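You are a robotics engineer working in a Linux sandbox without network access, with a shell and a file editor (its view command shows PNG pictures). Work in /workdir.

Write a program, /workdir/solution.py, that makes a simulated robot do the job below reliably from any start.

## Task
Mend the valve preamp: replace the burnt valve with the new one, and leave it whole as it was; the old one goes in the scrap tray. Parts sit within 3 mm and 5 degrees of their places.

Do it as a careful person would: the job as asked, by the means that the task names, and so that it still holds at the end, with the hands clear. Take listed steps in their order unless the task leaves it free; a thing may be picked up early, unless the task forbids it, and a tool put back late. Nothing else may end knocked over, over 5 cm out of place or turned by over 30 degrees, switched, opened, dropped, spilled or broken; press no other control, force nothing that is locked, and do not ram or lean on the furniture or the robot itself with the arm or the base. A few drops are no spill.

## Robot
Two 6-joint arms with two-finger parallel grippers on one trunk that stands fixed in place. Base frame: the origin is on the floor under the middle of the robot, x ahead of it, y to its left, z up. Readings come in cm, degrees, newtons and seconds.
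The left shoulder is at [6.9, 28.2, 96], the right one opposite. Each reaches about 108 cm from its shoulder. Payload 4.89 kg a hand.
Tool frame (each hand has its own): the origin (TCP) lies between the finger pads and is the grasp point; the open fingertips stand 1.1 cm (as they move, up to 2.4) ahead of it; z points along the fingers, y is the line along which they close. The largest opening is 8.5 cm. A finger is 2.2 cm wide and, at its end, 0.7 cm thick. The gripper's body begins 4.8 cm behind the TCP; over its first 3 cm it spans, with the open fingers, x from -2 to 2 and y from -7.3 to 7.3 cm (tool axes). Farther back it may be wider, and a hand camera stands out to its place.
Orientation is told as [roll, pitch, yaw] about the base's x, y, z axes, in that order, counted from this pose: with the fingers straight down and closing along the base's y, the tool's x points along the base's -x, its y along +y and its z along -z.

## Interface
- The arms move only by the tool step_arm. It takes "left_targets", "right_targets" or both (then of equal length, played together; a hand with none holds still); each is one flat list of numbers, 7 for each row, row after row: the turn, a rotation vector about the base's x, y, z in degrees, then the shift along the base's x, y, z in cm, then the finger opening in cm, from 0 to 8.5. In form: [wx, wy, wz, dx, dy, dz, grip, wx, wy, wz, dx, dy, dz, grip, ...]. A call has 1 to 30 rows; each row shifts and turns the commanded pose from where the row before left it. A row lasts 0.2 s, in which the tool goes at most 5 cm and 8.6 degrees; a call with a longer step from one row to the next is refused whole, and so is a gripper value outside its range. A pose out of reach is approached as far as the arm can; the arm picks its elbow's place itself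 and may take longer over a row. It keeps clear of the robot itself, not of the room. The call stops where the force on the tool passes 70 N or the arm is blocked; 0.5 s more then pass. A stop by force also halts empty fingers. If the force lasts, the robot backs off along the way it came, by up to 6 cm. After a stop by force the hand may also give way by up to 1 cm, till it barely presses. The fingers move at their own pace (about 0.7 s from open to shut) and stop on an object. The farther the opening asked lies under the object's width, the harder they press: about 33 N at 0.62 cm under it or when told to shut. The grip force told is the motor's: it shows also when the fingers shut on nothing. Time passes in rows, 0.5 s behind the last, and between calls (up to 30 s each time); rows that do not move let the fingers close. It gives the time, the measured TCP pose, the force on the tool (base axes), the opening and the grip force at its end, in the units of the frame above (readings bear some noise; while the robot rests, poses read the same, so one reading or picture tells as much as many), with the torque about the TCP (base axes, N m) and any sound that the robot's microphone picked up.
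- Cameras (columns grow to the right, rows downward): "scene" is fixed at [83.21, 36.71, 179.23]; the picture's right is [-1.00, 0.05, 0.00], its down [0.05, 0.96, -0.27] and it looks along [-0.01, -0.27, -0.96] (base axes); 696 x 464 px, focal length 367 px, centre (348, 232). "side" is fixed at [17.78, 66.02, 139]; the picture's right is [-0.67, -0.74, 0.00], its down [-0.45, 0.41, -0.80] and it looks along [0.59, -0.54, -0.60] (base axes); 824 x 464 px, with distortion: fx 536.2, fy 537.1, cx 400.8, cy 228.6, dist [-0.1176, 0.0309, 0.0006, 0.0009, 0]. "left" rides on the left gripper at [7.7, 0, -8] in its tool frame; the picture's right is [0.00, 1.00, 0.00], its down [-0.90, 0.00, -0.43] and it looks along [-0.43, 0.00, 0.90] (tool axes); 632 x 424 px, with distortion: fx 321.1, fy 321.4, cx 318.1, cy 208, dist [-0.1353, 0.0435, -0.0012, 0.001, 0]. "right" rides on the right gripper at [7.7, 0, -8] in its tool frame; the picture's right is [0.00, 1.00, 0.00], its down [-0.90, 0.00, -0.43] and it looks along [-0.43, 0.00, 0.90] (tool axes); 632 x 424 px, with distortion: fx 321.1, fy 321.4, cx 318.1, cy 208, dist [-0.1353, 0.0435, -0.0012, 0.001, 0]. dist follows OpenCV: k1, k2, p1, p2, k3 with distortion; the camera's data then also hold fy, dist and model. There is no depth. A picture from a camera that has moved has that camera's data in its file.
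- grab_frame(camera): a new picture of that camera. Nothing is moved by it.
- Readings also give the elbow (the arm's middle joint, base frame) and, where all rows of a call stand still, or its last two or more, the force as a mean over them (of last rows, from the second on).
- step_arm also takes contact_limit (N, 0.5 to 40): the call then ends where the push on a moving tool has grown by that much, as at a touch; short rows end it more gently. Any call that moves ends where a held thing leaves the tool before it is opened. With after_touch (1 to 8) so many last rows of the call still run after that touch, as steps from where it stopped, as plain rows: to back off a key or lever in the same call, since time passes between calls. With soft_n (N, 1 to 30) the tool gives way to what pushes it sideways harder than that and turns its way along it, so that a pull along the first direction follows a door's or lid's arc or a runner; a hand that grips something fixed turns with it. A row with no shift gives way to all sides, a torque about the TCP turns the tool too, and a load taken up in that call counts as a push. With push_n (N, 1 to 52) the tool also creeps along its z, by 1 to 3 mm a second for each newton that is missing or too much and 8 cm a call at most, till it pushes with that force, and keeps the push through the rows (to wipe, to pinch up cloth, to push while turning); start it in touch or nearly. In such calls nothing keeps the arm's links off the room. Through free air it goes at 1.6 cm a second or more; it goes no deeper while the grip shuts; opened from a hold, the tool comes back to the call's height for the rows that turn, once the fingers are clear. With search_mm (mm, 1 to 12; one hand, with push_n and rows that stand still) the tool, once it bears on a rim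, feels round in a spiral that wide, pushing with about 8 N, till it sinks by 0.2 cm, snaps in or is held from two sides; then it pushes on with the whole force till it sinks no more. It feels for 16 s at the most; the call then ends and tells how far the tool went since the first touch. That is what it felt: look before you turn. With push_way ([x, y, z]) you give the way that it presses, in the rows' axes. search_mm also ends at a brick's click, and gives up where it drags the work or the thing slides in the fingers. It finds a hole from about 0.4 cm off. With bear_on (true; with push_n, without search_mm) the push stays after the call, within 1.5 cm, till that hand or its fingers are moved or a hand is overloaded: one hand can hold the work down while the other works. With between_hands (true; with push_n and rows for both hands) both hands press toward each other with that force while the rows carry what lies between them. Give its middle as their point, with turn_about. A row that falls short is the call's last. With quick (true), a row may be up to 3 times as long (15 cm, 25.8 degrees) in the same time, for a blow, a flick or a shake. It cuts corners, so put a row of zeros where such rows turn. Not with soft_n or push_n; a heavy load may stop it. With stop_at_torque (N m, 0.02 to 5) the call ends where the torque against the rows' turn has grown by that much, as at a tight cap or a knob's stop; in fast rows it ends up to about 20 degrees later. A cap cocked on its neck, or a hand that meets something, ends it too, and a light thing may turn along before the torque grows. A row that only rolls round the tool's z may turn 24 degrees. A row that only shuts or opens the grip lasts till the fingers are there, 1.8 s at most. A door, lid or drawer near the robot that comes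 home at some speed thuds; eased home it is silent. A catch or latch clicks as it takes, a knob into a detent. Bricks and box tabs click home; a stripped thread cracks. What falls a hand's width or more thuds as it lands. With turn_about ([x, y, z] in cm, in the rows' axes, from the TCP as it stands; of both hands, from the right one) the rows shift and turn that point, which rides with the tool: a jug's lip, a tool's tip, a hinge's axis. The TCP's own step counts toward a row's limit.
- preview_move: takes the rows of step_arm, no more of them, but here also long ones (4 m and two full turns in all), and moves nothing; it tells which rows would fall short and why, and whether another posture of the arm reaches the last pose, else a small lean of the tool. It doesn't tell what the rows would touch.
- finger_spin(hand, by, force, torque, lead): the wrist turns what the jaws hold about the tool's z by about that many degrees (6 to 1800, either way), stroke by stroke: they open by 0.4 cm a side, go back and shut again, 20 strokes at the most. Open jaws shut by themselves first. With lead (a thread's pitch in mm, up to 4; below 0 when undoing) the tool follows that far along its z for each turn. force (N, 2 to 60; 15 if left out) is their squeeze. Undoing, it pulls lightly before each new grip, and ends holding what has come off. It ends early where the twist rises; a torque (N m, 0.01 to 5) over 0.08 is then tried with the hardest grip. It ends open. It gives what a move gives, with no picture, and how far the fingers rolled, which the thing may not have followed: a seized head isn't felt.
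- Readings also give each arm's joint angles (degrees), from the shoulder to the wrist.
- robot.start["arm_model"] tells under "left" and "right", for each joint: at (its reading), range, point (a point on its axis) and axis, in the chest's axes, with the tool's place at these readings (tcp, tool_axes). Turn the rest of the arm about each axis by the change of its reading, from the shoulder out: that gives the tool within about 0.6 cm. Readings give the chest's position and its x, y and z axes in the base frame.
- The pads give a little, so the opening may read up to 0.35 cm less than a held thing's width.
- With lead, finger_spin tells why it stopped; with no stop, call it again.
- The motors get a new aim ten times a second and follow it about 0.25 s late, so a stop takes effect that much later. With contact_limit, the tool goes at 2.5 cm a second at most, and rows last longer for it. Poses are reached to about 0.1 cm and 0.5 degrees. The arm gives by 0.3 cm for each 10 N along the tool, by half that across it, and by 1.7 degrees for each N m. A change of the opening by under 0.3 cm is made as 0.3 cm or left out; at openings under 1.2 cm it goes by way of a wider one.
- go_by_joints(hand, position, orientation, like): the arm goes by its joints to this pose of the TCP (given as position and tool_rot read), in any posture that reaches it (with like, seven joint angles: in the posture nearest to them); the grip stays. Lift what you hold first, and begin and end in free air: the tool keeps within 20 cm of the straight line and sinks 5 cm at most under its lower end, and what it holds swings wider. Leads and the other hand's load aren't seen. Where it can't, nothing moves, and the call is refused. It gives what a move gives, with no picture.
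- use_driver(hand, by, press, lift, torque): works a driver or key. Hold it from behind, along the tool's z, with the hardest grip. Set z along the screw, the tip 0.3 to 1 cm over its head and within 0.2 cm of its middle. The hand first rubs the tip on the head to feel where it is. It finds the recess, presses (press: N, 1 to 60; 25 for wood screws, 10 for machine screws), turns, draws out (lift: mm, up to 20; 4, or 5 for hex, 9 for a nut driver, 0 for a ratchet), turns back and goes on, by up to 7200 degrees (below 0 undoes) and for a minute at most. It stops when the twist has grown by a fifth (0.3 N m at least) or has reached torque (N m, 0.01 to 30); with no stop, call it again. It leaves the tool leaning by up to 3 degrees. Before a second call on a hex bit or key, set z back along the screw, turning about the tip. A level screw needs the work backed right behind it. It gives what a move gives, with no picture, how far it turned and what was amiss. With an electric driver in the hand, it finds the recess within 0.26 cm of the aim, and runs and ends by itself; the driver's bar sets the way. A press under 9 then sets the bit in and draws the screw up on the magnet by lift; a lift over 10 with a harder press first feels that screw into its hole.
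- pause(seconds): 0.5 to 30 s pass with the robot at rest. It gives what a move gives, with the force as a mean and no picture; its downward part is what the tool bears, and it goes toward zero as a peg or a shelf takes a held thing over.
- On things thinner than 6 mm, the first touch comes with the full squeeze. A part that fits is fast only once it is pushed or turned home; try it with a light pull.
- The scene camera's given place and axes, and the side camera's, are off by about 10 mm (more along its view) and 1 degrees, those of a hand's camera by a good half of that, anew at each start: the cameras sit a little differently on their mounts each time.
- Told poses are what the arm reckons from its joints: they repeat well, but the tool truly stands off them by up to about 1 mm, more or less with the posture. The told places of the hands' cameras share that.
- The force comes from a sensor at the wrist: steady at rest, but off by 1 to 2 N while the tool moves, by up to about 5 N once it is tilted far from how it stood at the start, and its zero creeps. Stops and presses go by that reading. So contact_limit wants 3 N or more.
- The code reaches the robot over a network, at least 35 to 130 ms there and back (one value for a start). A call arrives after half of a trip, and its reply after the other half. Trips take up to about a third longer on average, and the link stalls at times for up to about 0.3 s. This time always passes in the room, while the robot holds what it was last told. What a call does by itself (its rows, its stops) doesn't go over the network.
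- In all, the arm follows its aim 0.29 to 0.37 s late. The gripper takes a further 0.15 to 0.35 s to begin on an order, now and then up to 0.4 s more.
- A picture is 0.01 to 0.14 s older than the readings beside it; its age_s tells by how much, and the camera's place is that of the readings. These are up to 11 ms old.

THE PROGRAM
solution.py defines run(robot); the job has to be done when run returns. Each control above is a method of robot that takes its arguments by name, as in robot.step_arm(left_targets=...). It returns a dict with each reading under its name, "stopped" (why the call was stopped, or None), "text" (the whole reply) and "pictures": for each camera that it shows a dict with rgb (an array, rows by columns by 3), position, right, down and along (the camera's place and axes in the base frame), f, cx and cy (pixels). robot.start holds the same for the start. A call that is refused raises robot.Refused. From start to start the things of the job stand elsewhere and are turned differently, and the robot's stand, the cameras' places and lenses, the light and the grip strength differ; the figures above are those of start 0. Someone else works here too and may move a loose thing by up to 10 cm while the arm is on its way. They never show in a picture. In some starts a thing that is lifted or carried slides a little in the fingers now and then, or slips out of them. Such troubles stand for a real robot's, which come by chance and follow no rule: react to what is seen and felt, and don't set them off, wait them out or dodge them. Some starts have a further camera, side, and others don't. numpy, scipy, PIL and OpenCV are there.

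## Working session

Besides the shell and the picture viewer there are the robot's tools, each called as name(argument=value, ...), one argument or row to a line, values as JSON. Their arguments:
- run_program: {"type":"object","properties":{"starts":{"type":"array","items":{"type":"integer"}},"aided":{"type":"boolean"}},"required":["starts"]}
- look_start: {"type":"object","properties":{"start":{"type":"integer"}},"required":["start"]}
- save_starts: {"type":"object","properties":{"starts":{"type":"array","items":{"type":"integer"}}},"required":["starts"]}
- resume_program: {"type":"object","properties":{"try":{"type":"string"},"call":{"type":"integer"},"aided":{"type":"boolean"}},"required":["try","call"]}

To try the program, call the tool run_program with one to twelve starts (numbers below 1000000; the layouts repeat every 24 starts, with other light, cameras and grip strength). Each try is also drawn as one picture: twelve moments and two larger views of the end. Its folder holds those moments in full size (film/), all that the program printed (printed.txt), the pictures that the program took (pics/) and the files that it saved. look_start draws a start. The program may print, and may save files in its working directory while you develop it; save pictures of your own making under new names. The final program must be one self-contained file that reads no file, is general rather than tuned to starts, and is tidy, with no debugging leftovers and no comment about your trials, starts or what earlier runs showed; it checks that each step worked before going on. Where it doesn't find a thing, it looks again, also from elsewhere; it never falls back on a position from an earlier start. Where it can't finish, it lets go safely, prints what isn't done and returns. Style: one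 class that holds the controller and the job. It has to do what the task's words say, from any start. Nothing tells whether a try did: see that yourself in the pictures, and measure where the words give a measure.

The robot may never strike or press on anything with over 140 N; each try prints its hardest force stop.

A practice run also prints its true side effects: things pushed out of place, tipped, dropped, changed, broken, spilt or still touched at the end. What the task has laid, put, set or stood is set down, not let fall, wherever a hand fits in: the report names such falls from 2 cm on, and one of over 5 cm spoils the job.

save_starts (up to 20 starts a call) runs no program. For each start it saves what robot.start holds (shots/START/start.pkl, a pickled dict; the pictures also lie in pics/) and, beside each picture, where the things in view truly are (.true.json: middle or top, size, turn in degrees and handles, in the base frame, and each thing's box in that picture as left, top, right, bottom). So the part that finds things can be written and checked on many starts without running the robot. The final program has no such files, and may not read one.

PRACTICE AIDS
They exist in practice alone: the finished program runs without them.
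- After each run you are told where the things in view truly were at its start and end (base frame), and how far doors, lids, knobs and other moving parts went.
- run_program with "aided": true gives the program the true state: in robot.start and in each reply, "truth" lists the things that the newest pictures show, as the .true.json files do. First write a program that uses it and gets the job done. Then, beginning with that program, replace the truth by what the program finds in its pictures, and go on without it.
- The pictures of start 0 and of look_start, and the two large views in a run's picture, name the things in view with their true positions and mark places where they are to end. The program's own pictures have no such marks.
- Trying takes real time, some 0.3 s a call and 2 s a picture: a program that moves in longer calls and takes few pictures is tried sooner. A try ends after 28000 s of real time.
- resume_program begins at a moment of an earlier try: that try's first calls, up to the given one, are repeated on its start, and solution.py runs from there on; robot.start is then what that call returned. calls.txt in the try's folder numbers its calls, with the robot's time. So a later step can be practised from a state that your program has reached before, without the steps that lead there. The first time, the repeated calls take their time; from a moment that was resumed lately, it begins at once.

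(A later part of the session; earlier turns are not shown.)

View /workdir/v/scene0.png

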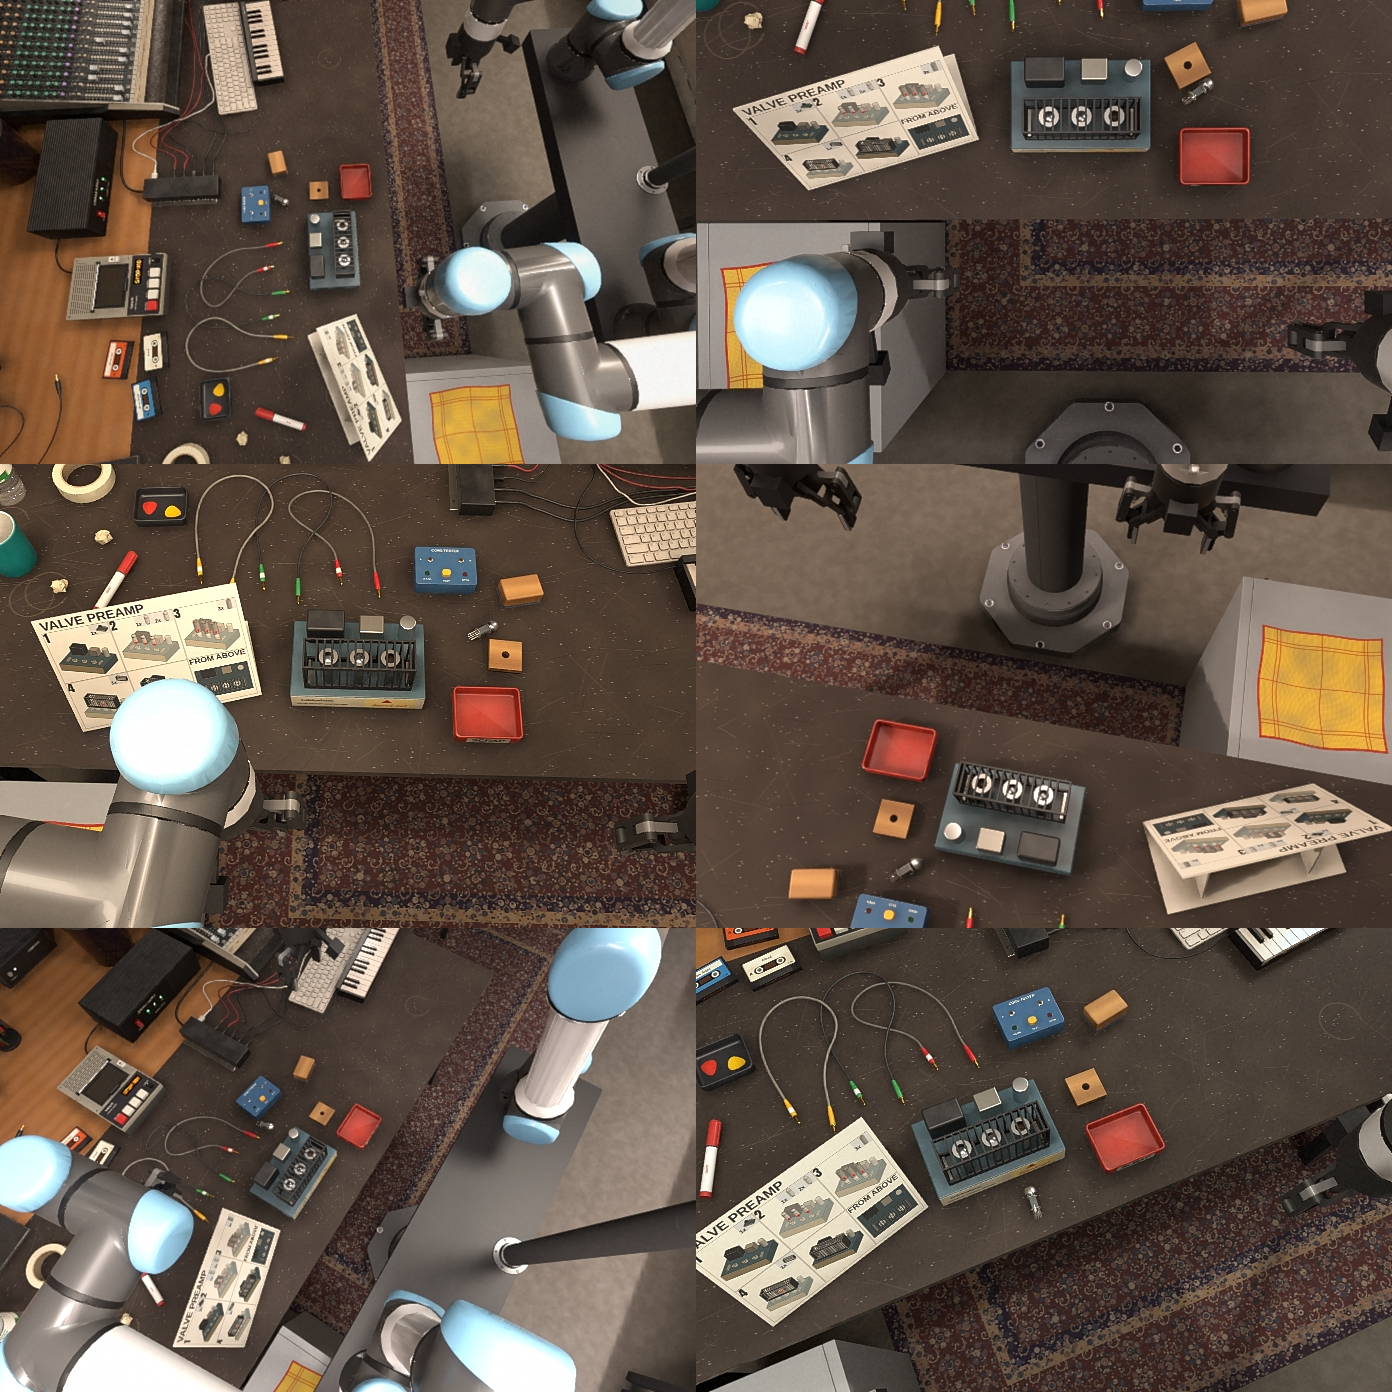

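View /workdir/v/a.png

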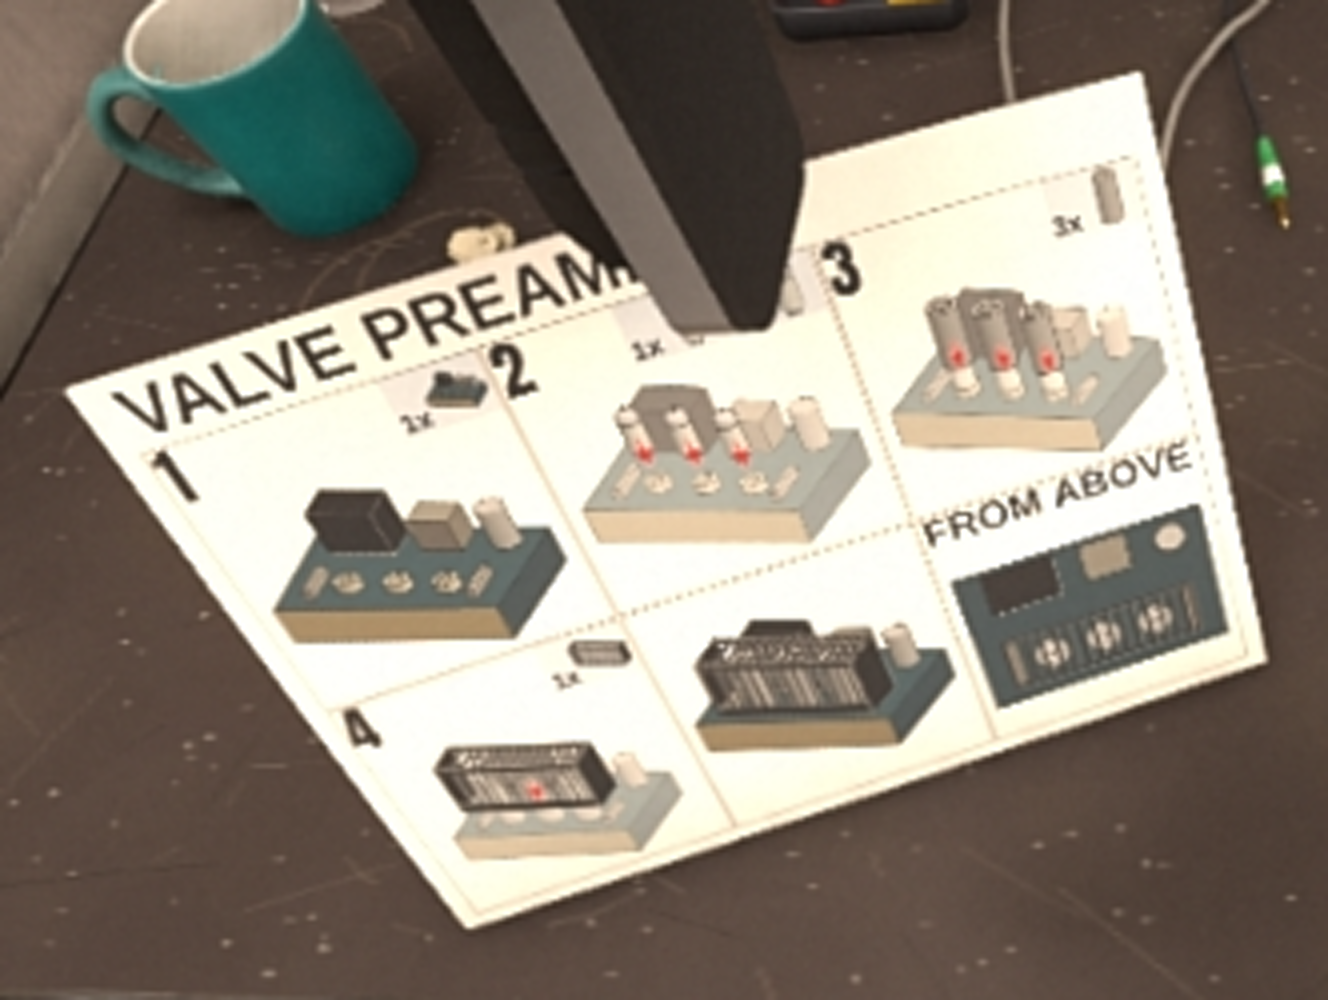

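View /workdir/v/b.png

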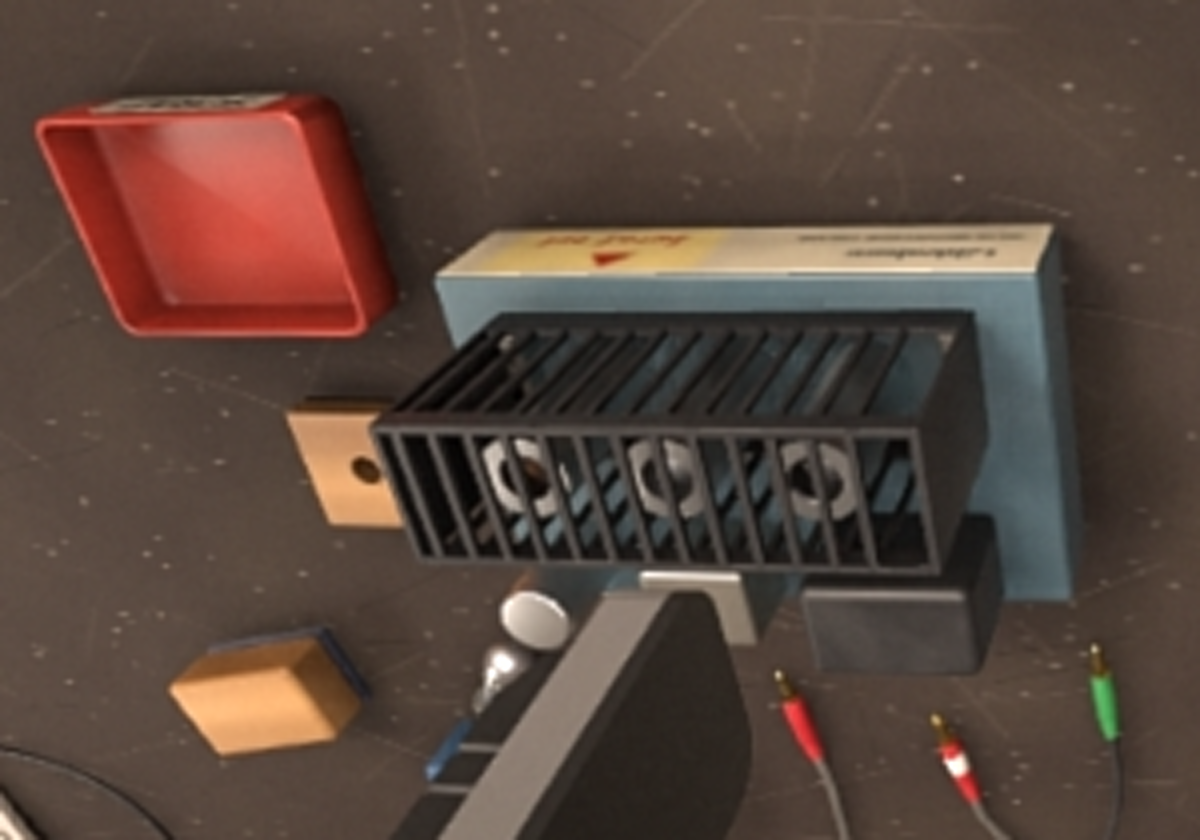

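```bash
cd /workdir && python3 -c "
import cv2,numpy as np
for k in range(1,4):
    ims=[]
    for s in range(k*6,k*6+6):
        im=cv2.imread(f'shots/{s}/pics/000_scene.png'); print(s,im.shape)
        im=cv2.resize(im,(696,464)); cv2.putText(im,str(s),(10,30),0,1,(0,255,0),2); ims.append(im)
    cv2.imwrite(f'v/scene{k}.png',np.vstack([np.hstack(ims[i:i+2]) for i in (0,2,4)]))
"
```

```text
6 (464, 696, 3)
7 (464, 696, 3)
8 (464, 696, 3)
9 (464, 696, 3)
10 (464, 696, 3)
11 (464, 696, 3)
12 (464, 696, 3)
13 (464, 696, 3)
14 (464, 696, 3)
15 (464, 696, 3)
16 (464, 696, 3)
17 (464, 696, 3)
18 (464, 696, 3)
19 (464, 696, 3)
20 (464, 696, 3)
21 (464, 696, 3)
22 (464, 696, 3)
23 (464, 696, 3)
```

View /workdir/v/scene1.png

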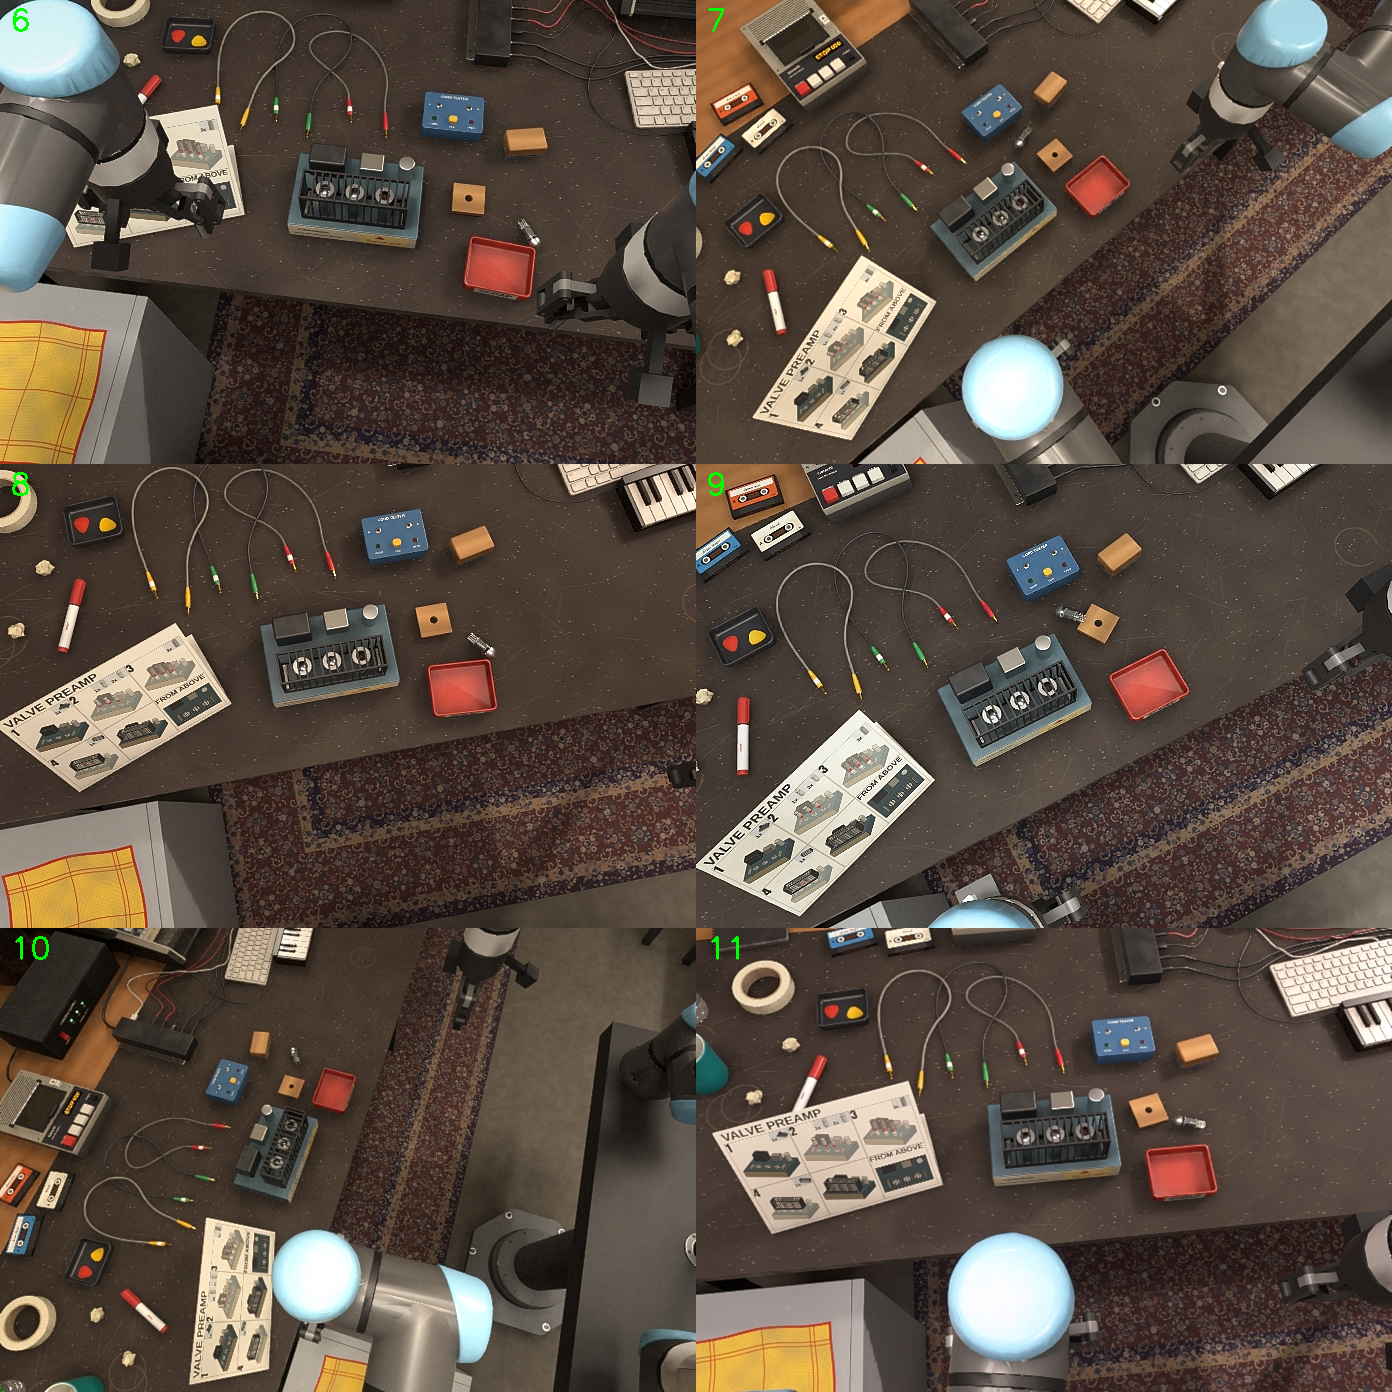

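View /workdir/v/scene2.png

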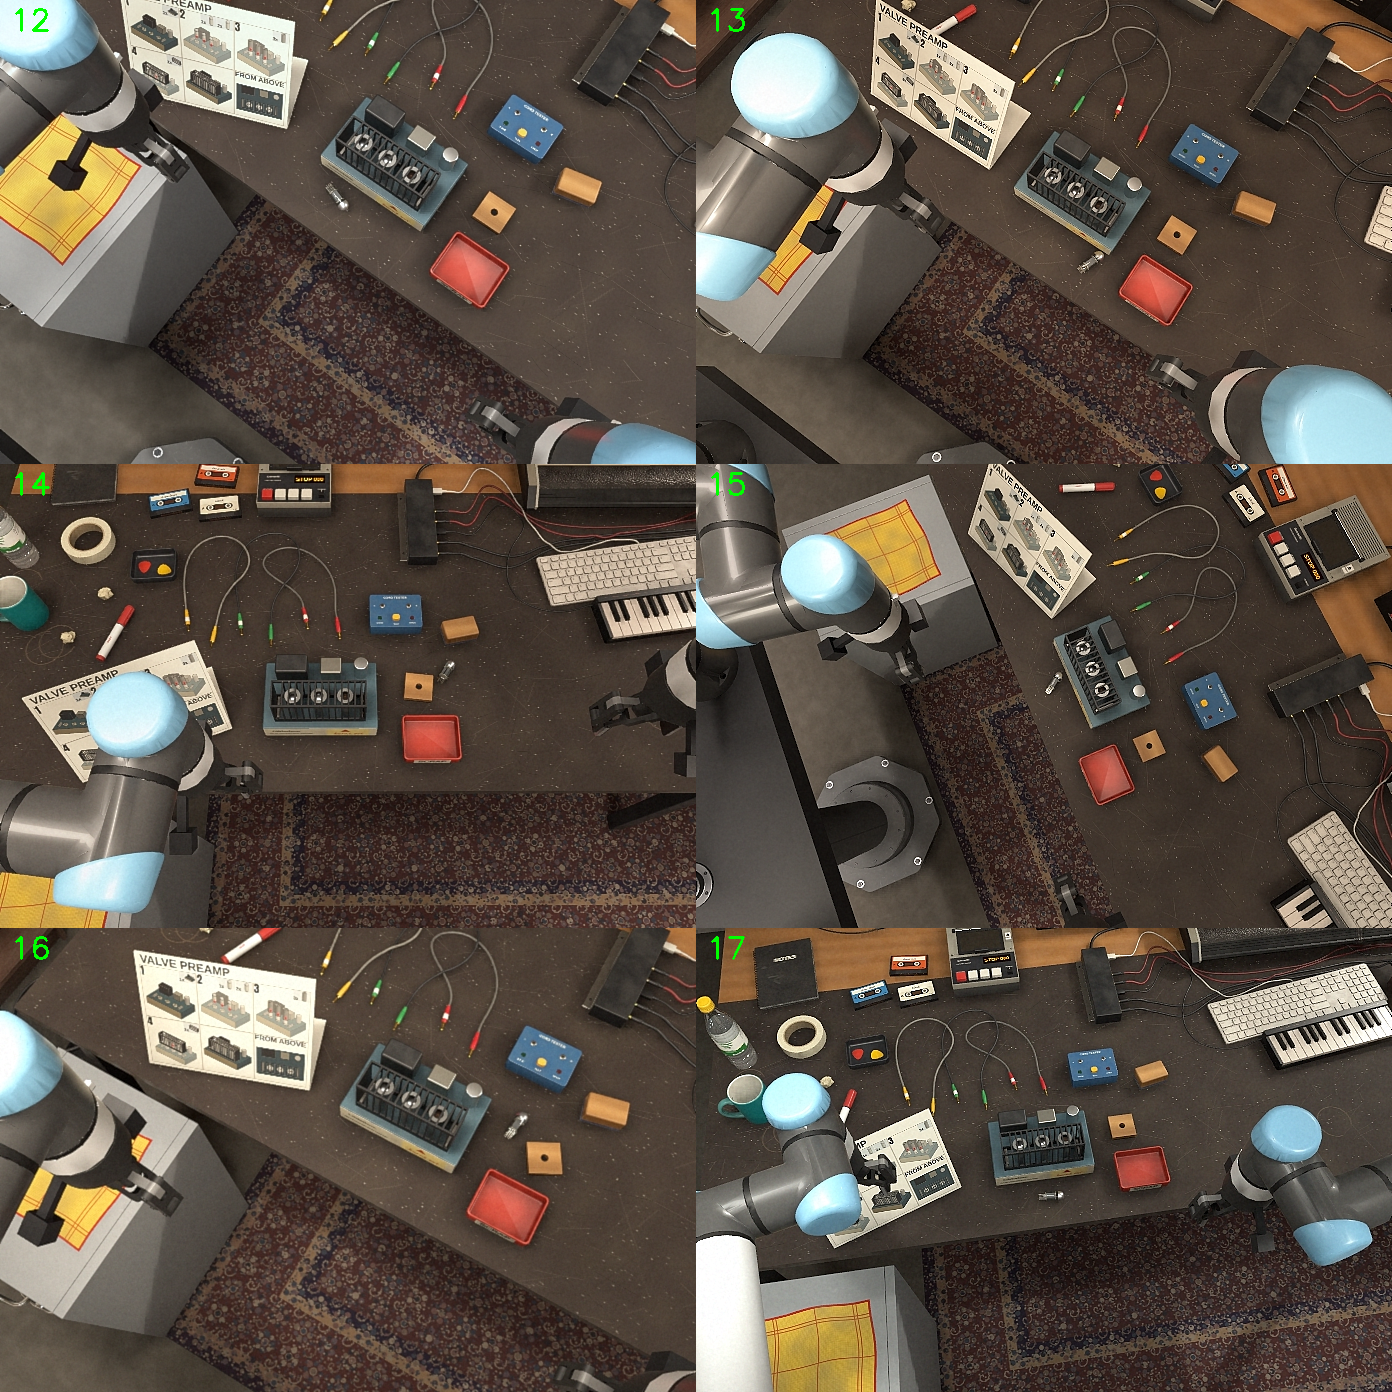

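View /workdir/v/scene3.png

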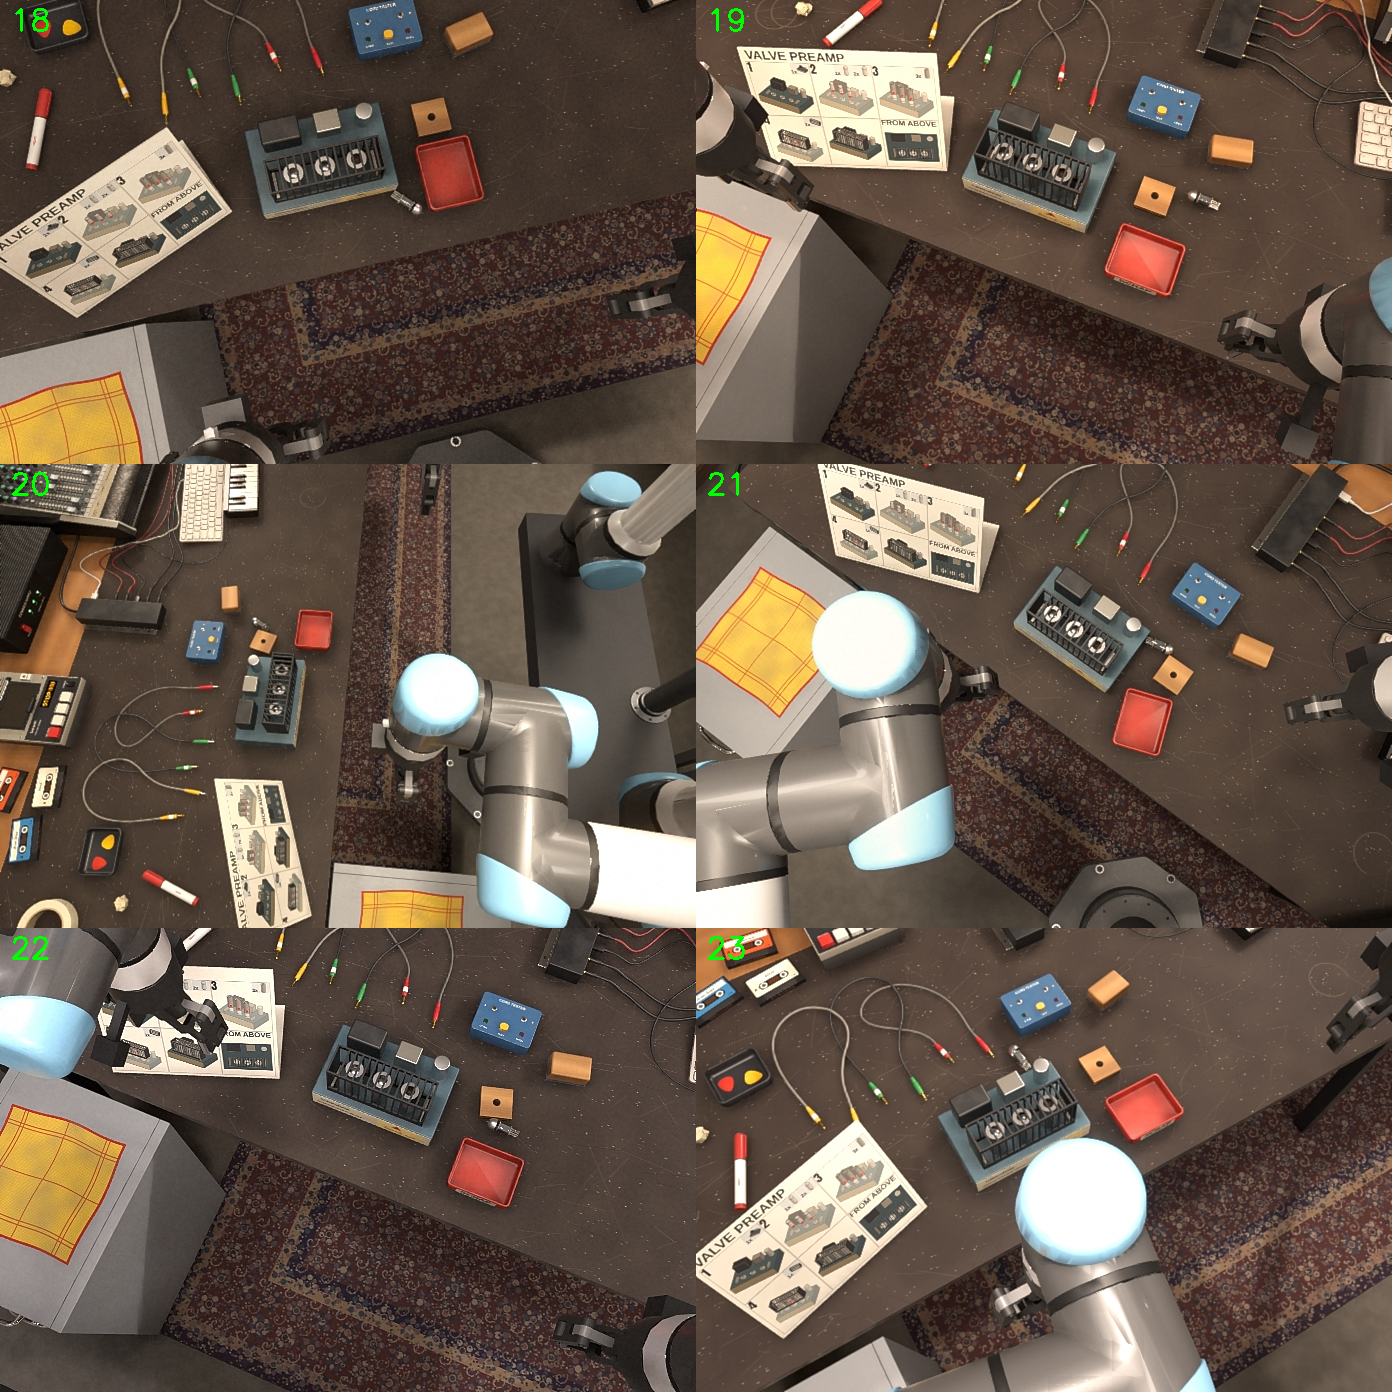

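```bash
cd /workdir && cat > base.py <<'E'
import numpy as np, cv2, pickle
from scipy.spatial.transform import Rotation as Rot
R0=np.diag([-1.,1.,-1.])
def rpy(r,p,y): return Rot.from_euler('xyz',[r,p,y],degrees=True).as_matrix()@R0
def rot(axis,deg):
    a=np.array(axis,float); return Rot.from_rotvec(a/np.linalg.norm(a)*np.radians(deg)).as_matrix()
class B:
    def __init__(s,robot):
        s.r=robot; s.last=robot.start; s.n=0
        s.grip={h:min(8.5,robot.start[h+'_width']) for h in('left','right')}
    def pos(s,h): return np.array(s.last[h+'_position'],float)
    def R(s,h): return rpy(*s.last[h+'_tool_rot'])
    def F(s,h): return np.array(s.last[h+'_wrist_force'],float)
    def show(s,h,tag=''):
        l=s.last
        print(tag,'t',l['t'],h,l[h+'_position'],l[h+'_tool_rot'],'F',l[h+'_wrist_force'],'T',l[h+'_wrist_torque'],'w',l[h+'_width'],l[h+'_grip_force'],'stop',l['stopped'],'J',l[h+'_joint angles'], [x for x in l['text'].split('\n') if not x.startswith(('left_','right_','chest','t:','truth'))])
    def rows(s,h,rows,**kw):
        s.last=s.r.step_arm(**{h+'_targets':[float(v) for r in rows for v in r]},**kw); return s.last
    def move(s,h,p=None,R=None,g=None,step=4.0,ang=8.0,settle=0,**kw):
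        if g is not None: s.grip[h]=g
        p=s.pos(h) if p is None else np.array(p,float); R=s.R(h) if R is None else R
        d=p-s.pos(h); w=Rot.from_matrix(R@s.R(h).T).as_rotvec(degrees=True)
        n=max(1,int(np.ceil(max(np.linalg.norm(d)/step,np.linalg.norm(w)/ang))))
        rows=[[*(w/n),*(d/n),s.grip[h]]]*n+[[0]*6+[s.grip[h]]]*settle
        for i in range(0,len(rows),30):
            s.rows(h,rows[i:i+30],**kw)
            if s.last['stopped']: break
        return s.last
    def setgrip(s,h,g):
        s.grip[h]=g; return s.rows(h,[[0]*6+[g]])
    def pic(s,cam,tag):
        rep=s.r.grab_frame(camera=cam); p=rep['pictures'][cam]
        pickle.dump({'pic':p,'state':{k:v for k,v in s.last.items() if k!='pictures'},'truth':rep.get('truth')},open(f'p_{tag}.pkl','wb'))
        cv2.imwrite(f'p_{tag}.png',p['rgb'][...,::-1]); return p
    def aim(s,h,target,dist,R):
        # camera axis through target
        cam=np.array([7.7,0,-8.]); al=np.array([-.43,0,.9026])
        return np.array(target)-R@(cam+al*dist)
E
cat > e1.py <<'E'
def run(robot):
    b=B(robot); h='right'
    print(robot.start.keys()); print(robot.start.get('truth'))
    print([m for m in dir(robot) if not m.startswith('_')])
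    b.move(h,[70,-10,100],rpy(0,0,0)); b.show(h); print(b.last.keys(), list(b.last['pictures']))
    R=rpy(0,0,0)
    b.move(h,[80,0,100],R); b.show(h); b.pic(h,'over')
    v=np.array([86.1,-7.7,72.0])
    b.move(h,b.aim(h,v,16,R),R); b.show(h); b.pic(h,'v1')
    R=rpy(0,0,90)
    b.move(h,b.aim(h,v,20,R),R); b.show(h); 
    b.move(h,b.aim(h,v,15,R),R); b.show(h); b.pic(h,'v2')
    b.move(h,b.aim(h,v,25,R),R); b.show(h); 
    R=rpy(0,0,0)
    b.move(h,[80,0,95],R); b.show(h)
    b.move(h,[82,14,90],R); b.show(h); b.pic(h,'c1')
    b.move(h,[89,11,88],R); b.show(h); b.pic(h,'c2')
    R=rpy(0,-30,0)
    b.move(h,b.aim(h,[82,12,78],20,R),R); b.show(h); b.pic(h,'c3')
    R=rpy(0,-20,-20)
    b.move(h,[70,12,100],R); b.show(h)
    b.pic('left','l')
E
cat base.py e1.py > solution.py
```

```text
(no output)
```

run_program(
  starts=[22],
  aided=true,
)

```text
start 22: the program ran to its end; ended at 20 s after 18 calls; force stops 0; side effects: none; picture: runs/003_start22/film.png
truly, at the start (base frame, cm): clear valve middle [82.0, 18.8, 79.0], turned -90.0 degrees; clear valve middle [82.0, 14.0, 79.0], turned -90.0 degrees; new valve middle [86.1, -7.7, 72.0], turned 178.0 degrees; valve shield middle [82.0, 18.8, 79.1], turned -90.0 degrees; valve shield middle [82.0, 14.0, 79.1], turned -90.0 degrees; valve shield middle [82.0, 9.2, 79.1], turned -90.0 degrees; valve cage middle [82.0, 14.0, 79.7], turned -90.0 degrees; burnt valve middle [82.0, 9.2, 79.0], turned -90.0 degrees; scrap tray top [77.0, -7.5, 71.4], turned -90.0 degrees; leaflet middle [81.3, 48.6, 80.4], turned -70.0 degrees
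truly, at the end (base frame, cm): clear valve middle [82.0, 18.8, 79.0], turned -90.0 degrees; clear valve middle [82.0, 14.0, 79.0], turned -90.0 degrees; new valve middle [86.1, -7.7, 72.0], turned 178.0 degrees; valve shield middle [82.0, 18.8, 79.1], turned -90.0 degrees; valve shield middle [82.0, 14.0, 79.1], turned -90.0 degrees; valve shield middle [82.0, 9.2, 79.1], turned -90.0 degrees; valve cage middle [82.0, 14.0, 79.7], turned -90.0 degrees; burnt valve middle [82.0, 9.2, 79.0], turned -90.0 degrees; scrap tray top [77.0, -7.5, 71.4], turned -90.0 degrees; valve preamp middle [85.0, 14.0, 75.9], turned -90.0 degrees; scrap tray middle [77.0, -7.5, 72.3], turned -90.0 degrees; leaflet middle [81.3, 48.6, 80.4], turned -70.0 degrees; valve holder middle [90.0, -5.2, 71.7], turned -74.0 degrees; plain spare plug middle [102.9, 10.8, 71.4], turned -82.0 degrees; test button middle [103.2, -1.5, 74.6], slid to -0.0 (shut 0.0, open 0.2); plain spare plug middle [101.2, 25.1, 71.4], turned -87.0 degrees
truly, parts that move: test button slides from 0 (shut) to 2 (open) mm: -0 at the start, -0 to -0 on the way, -0 at the end
01] w 8.51 0.0 stop None J [20.5, 55.6, 0.0, 28.4, 83.9, 90.1, 20.5] ["right joints allow a turn about the tool's z of: [150.0, -190.0]"]
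 t 5.4 right [87.02, -7.63, 78.5] [0.1, 0.0, 0.0] F [0.1, 0.3, 0.8] T [-0.04, 0.02, 0.01] w 8.51 0.1 stop None J [14.2, 66.8, 0.0, 38.0, 104.9, 89.9, 14.2] ["right joints allow a turn about the tool's z of: [160.0, -190.0]"]
 t 8.6 right [86.05, -8.62, 82.1] [0.1, -0.2, 90.0] F [-0.2, 0.2, 0.3] T [-0.02, -0.03, -0.01] w 8.51 0.1 stop None J [13.7, 62.3, 0.0, 41.6, 103.9, 89.8, -76.3] ["right joints allow a turn about the tool's z of: [250.0, -90.0]"]
 t 9.7 right [86.04, -6.5, 77.42] [-0.1, 0.3, 90.0] F [0.2, 0.2, 0.5] T [-0.01, 0.03, 0.0] w 8.51 0.1 stop None J [15.2, 66.6, 0.0, 40.1, 106.7, 90.3, -74.8] ["right joints allow a turn about the tool's z of: [250.0, -100.0]"]
 t 11.1 right [86.12, -10.78, 86.58] [0.3, -0.2, 90.0] F [-0.1, 0.5, 0.1] T [-0.08, -0.01, 0.0] w 8.51 0.1 stop None J [12.3, 59.1, 0.0, 41.2, 100.0, 89.8, -77.7] ["right joints allow a turn about the tool's z of: [250.0, -90.0]"]
 t 14.2 right [80.01, 0.06, 95.05] [-0.4, -0.2, 0.1] F [-0.5, 0.4, 0.3] T [-0.06, -0.07, -0.01] w 8.51 0.2 stop None J [20.7, 55.2, 0.0, 36.2, 91.4, 90.4, 20.5] ["right joints allow a turn about the tool's z of: [150.0, -190.0]"]
 t 15.6 right [80.96, 8.08, 92.07] [0.1, 0.0, 0.2] F [-0.4, 0.4, 0.2] T [-0.05, -0.06, 0.0] w 8.51 0.1 stop None J [25.2, 75.1, 0.0, 1.1, 76.2, 89.9, 25.0] ['right hand out of reach, approached as far as the arm can: row 3 (row 3: joint 3 at its end (1 is at the shoulder); short by 2.6 cm and 0.0 degrees)', "right joints allow a turn about the tool's z of: [150.0, -200.0]"]
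 t 16.6 right [81.16, 8.08, 91.87] [0.2, -0.3, 0.2] F [-0.2, 0.2, 0.3] T [-0.01, -0.02, 0.01] w 8.51 0.1 stop None J [25.1, 74.3, 0.0, 3.2, 77.8, 89.9, 24.9] ['right hand out of reach, approached as far as the arm can: row 1 (row 1: joint 3 at its end (1 is at the shoulder); short by 3.0 cm and 0.0 degrees)', "right joints allow a turn about the tool's z of: [150.0, -200.0]"]
 t 18.3 right [76.21, 12.04, 86.31] [0.4, -30.1, -0.5] F [0.4, 0.2, -0.1] T [-0.04, 0.08, 0.03] w 8.51 0.0 stop None J [33.2, 54.0, 0.0, 63.5, 143.4, 105.8, 29.9] ["right joints allow a turn about the tool's z of: [140.0, -200.0]"]
 t 19.9 right [70.0, 11.98, 99.98] [-0.1, -19.9, -19.6] F [0.0, -0.4, 0.0] T [0.04, 0.0, 0.06] w 8.51 0.0 stop None J [35.6, 45.2, 0.0, 52.5, 109.2, 106.3, 53.6] ["right joints allow a turn about the tool's z of: [120.0, -220.0]"]
```

```bash
cd /workdir && ls -R runs/003_start22 | head -60; cat runs/003_start22/printed.txt | head -8 | cut -c1-1500; cat runs/003_start22/calls.txt | cut -c1-200
```

```text
runs/003_start22:
calls.txt
film
film.png
p_c1.pkl
p_c1.png
p_c2.pkl
p_c2.png
p_c3.pkl
p_c3.png
p_l.pkl
p_l.png
p_over.pkl
p_over.png
p_v1.pkl
p_v1.png
p_v2.pkl
p_v2.png
pics
printed.txt
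solution.py

runs/003_start22/film:
00_0s.png
01_0s.png
02_5s.png
03_5s.png
04_5s.png
05_11s.png
06_11s.png
07_17s.png
08_17s.png
09_17s.png
10_20s.png
11_20s.png

runs/003_start22/pics:
000_left.json
000_left.png
000_right.json
000_right.png
000_scene.json
000_scene.png
000_side.json
000_side.png
003_right.json
003_right.png
006_right.json
006_right.png
009_right.json
009_right.png
014_right.json
014_right.png
017_right.json
017_right.png
019_right.json
019_right.png
021_left.json
021_left.png
dict_keys(['stopped', 'text', 't', 'left_position', 'left_tool_rot', 'left_wrist_force', 'left_wrist_torque', 'left_width', 'left_grip_force', 'left_joint angles', 'left_elbow', 'right_position', 'right_tool_rot', 'right_wrist_force', 'right_wrist_torque', 'right_width', 'right_grip_force', 'right_joint angles', 'right_elbow', 'chest position', 'chest axes', 'truth', 'pictures', 'arm_model'])
[{'name': 'clear valve', 'centre': [82.0, 18.8, 79.0], 'size': [2.1, 2.1, 6.0], 'yaw': -90.0, 'tilt': 0, 'foot_top_z': [76.0, 82.0]}, {'name': 'clear valve', 'centre': [82.0, 14.0, 79.0], 'size': [2.1, 2.1, 6.0], 'yaw': -90.0, 'tilt': 0, 'foot_top_z': [76.0, 82.0]}, {'name': 'new valve', 'centre': [86.1, -7.7, 72.0], 'size': [2.1, 2.1, 6.0], 'yaw': 178.0, 'tilt': 90, 'foot_top_z': [70.8, 73.2]}, {'name': 'valve shield', 'centre': [82.0, 18.8, 79.1], 'size': [2.9, 2.9, 6.6], 'yaw': -90.0, 'tilt': 0, 'foot_top_z': [75.8, 82.4]}, {'name': 'valve shield', 'centre': [82.0, 14.0, 79.1], 'size': [2.9, 2.9, 6.6], 'yaw': -90.0, 'tilt': 0, 'foot_top_z': [75.8, 82.4]}, {'name': 'valve shield', 'centre': [82.0, 9.2, 79.1], 'size': [2.9, 2.9, 6.6], 'yaw': -90.0, 'tilt': 0, 'foot_top_z': [75.8, 82.4]}, {'name': 'valve cage', 'centre': [82.0, 14.0, 79.7], 'size': [17.4, 5.2, 7.8], 'yaw': -90.0, 'tilt': 0, 'foot_top_z':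 [75.8, 83.6]}, {'name': 'burnt valve', 'centre': [82.0, 9.2, 79.0], 'size': [2.1, 2.1, 6.0], 'yaw': -90.0, 'tilt': 0, 'foot_top_z': [76.0, 82.0]}, {'name': 'scrap tray', 'top': [77.0, -7.5, 71.4], 'size': [10.0, 8.0], 'yaw': -90.0}, {'name': 'leaflet', 'centre': [81.3, 48.6, 80.4], 'size': [29.7, 14.8, 18.7], 'yaw': -70.0, 'tilt': 0, 'foot_top_z': [71.0, 89.7]}]
['Refused', 'start']
 t 1.9 right [69.94, -9.94, 100.05] [-0.1, 0.0, 0.0] F [-0.4, 0.8, 0.2] T [-0.09, -0.07, 0.01] w 8.51 0.0 stop None J [15.8, 31.1, 0.0, 70.9, 101.9, 90.1, 15.8] ["right joints allow a turn about the tool's z of: [160.0, -190.0]"]
dict_keys(['stopped', 'text', 't', 'left_position', 'left_tool_rot', 'left_wrist_force', 'left_wrist_torque', 'left_width', 'left_grip_force', 'left_joint angles', 'left_elbow', 'right_position', 'right_tool_rot', 'right_wrist_force', 'right_wrist_torque', 'right_width', 'right_grip_force', 'right_joint angles', 'right_elbow', "right joints allow a turn about the tool's z of", 'chest position', 'chest axes', 'truth', 'pictures']) []
 t 3.4 right [80.03, -0.06, 99.96] [-0.1, 0.0, 0.0] F [-0.3, 0.4, 0.1] T [-0.05, -0.05, 0.01] w 8.51 0.0 stop None J [20.5, 55.6, 0.0, 28.4, 83.9, 90.1, 20.5] ["right joints allow a turn about the tool's z of: [150.0, -190.0]"]
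 t 5.4 right [87.02, -7.63, 78.5] [0.1, 0.0, 0.0] F [0.1, 0.3, 0.8] T [-0.04, 0.02, 0.01] w 8.51 0.1 stop None J [14.2, 66.8, 0.0, 38.0, 104.9, 89.9, 14.2] ["right joints allow a turn about the tool's z of: [160.0, -190.0]"]
 t 8.6 right [86.05, -8.62, 82.1] [0.1, -0.2, 90.0] F [-0.2, 0.2, 0.3] T [-0.02, -0.03, -0.01] w 8.51 0.1 stop None J [13.7, 62.3, 0.0, 41.6, 103.9, 89.8, -76.3] ["right joints allow a turn about the tool's z of: [250.0, -90.0]"]
1 1.9 s step_arm
2 3.4 s step_arm
3 3.5 s grab_frame
4 5.4 s step_arm
5 5.5 s grab_frame
6 8.6 s step_arm
7 9.7 s step_arm
8 9.8 s grab_frame
9 11.1 s step_arm
10 14.2 s step_arm
11 15.6 s step_arm
12 15.7 s grab_frame
13 16.6 s step_arm
14 16.7 s grab_frame
15 18.3 s step_arm
16 18.4 s grab_frame
17 19.9 s step_arm
18 20.0 s grab_frame
```

View /workdir/runs/003_start22/film.png

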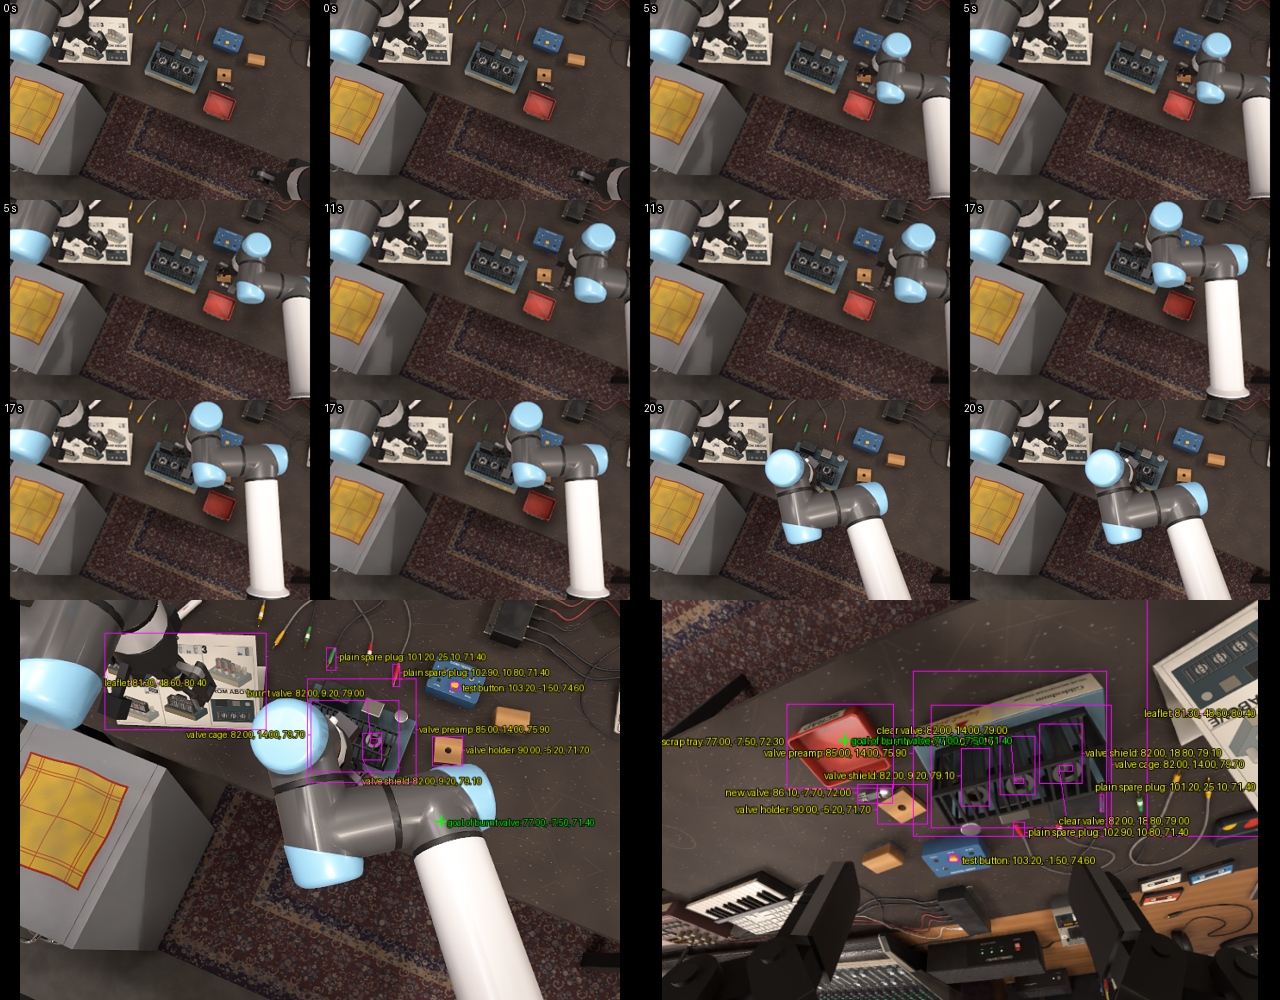

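```bash
cd /workdir && cat > mont.py <<'E'
import sys,cv2,numpy as np
# mont.py out cols scale files(optionally file:x0,y0,x1,y1)
out,cols,sc=sys.argv[1],int(sys.argv[2]),float(sys.argv[3]); ims=[]
for f in sys.argv[4:]:
    c=None
    if ':' in f: f,c=f.split(':'); c=[int(v) for v in c.split(',')]
    im=cv2.imread(f)
    if im is None: print('missing',f); continue
    if c: im=im[c[1]:c[3],c[0]:c[2]]
    im=cv2.resize(im,None,fx=sc,fy=sc,interpolation=cv2.INTER_CUBIC if sc>=1 else cv2.INTER_AREA)
    cv2.putText(im,'/'.join(f.split('/')[-2:])[-34:],(4,14),0,.45,(0,255,0),1); ims.append(im)
H=max(i.shape[0] for i in ims); W=max(i.shape[1] for i in ims)
ims=[cv2.copyMakeBorder(i,0,H-i.shape[0],0,W-i.shape[1],0) for i in ims]
while len(ims)%cols: ims.append(np.zeros((H,W,3),np.uint8))
cv2.imwrite(out,np.vstack([np.hstack(ims[i:i+cols]) for i in range(0,len(ims),cols)]))
E
r=runs/003_start22; python3 mont.py v/a.png 2 1 $r/p_over.png $r/p_v1.png $r/p_v2.png $r/p_c1.png $r/p_c3.png $r/p_l.png; python3 mont.py v/b.png 2 3.5 $r/p_v1.png:220,110,420,310 $r/p_v2.png:220,110,420,310
```

```text
(no output)
```

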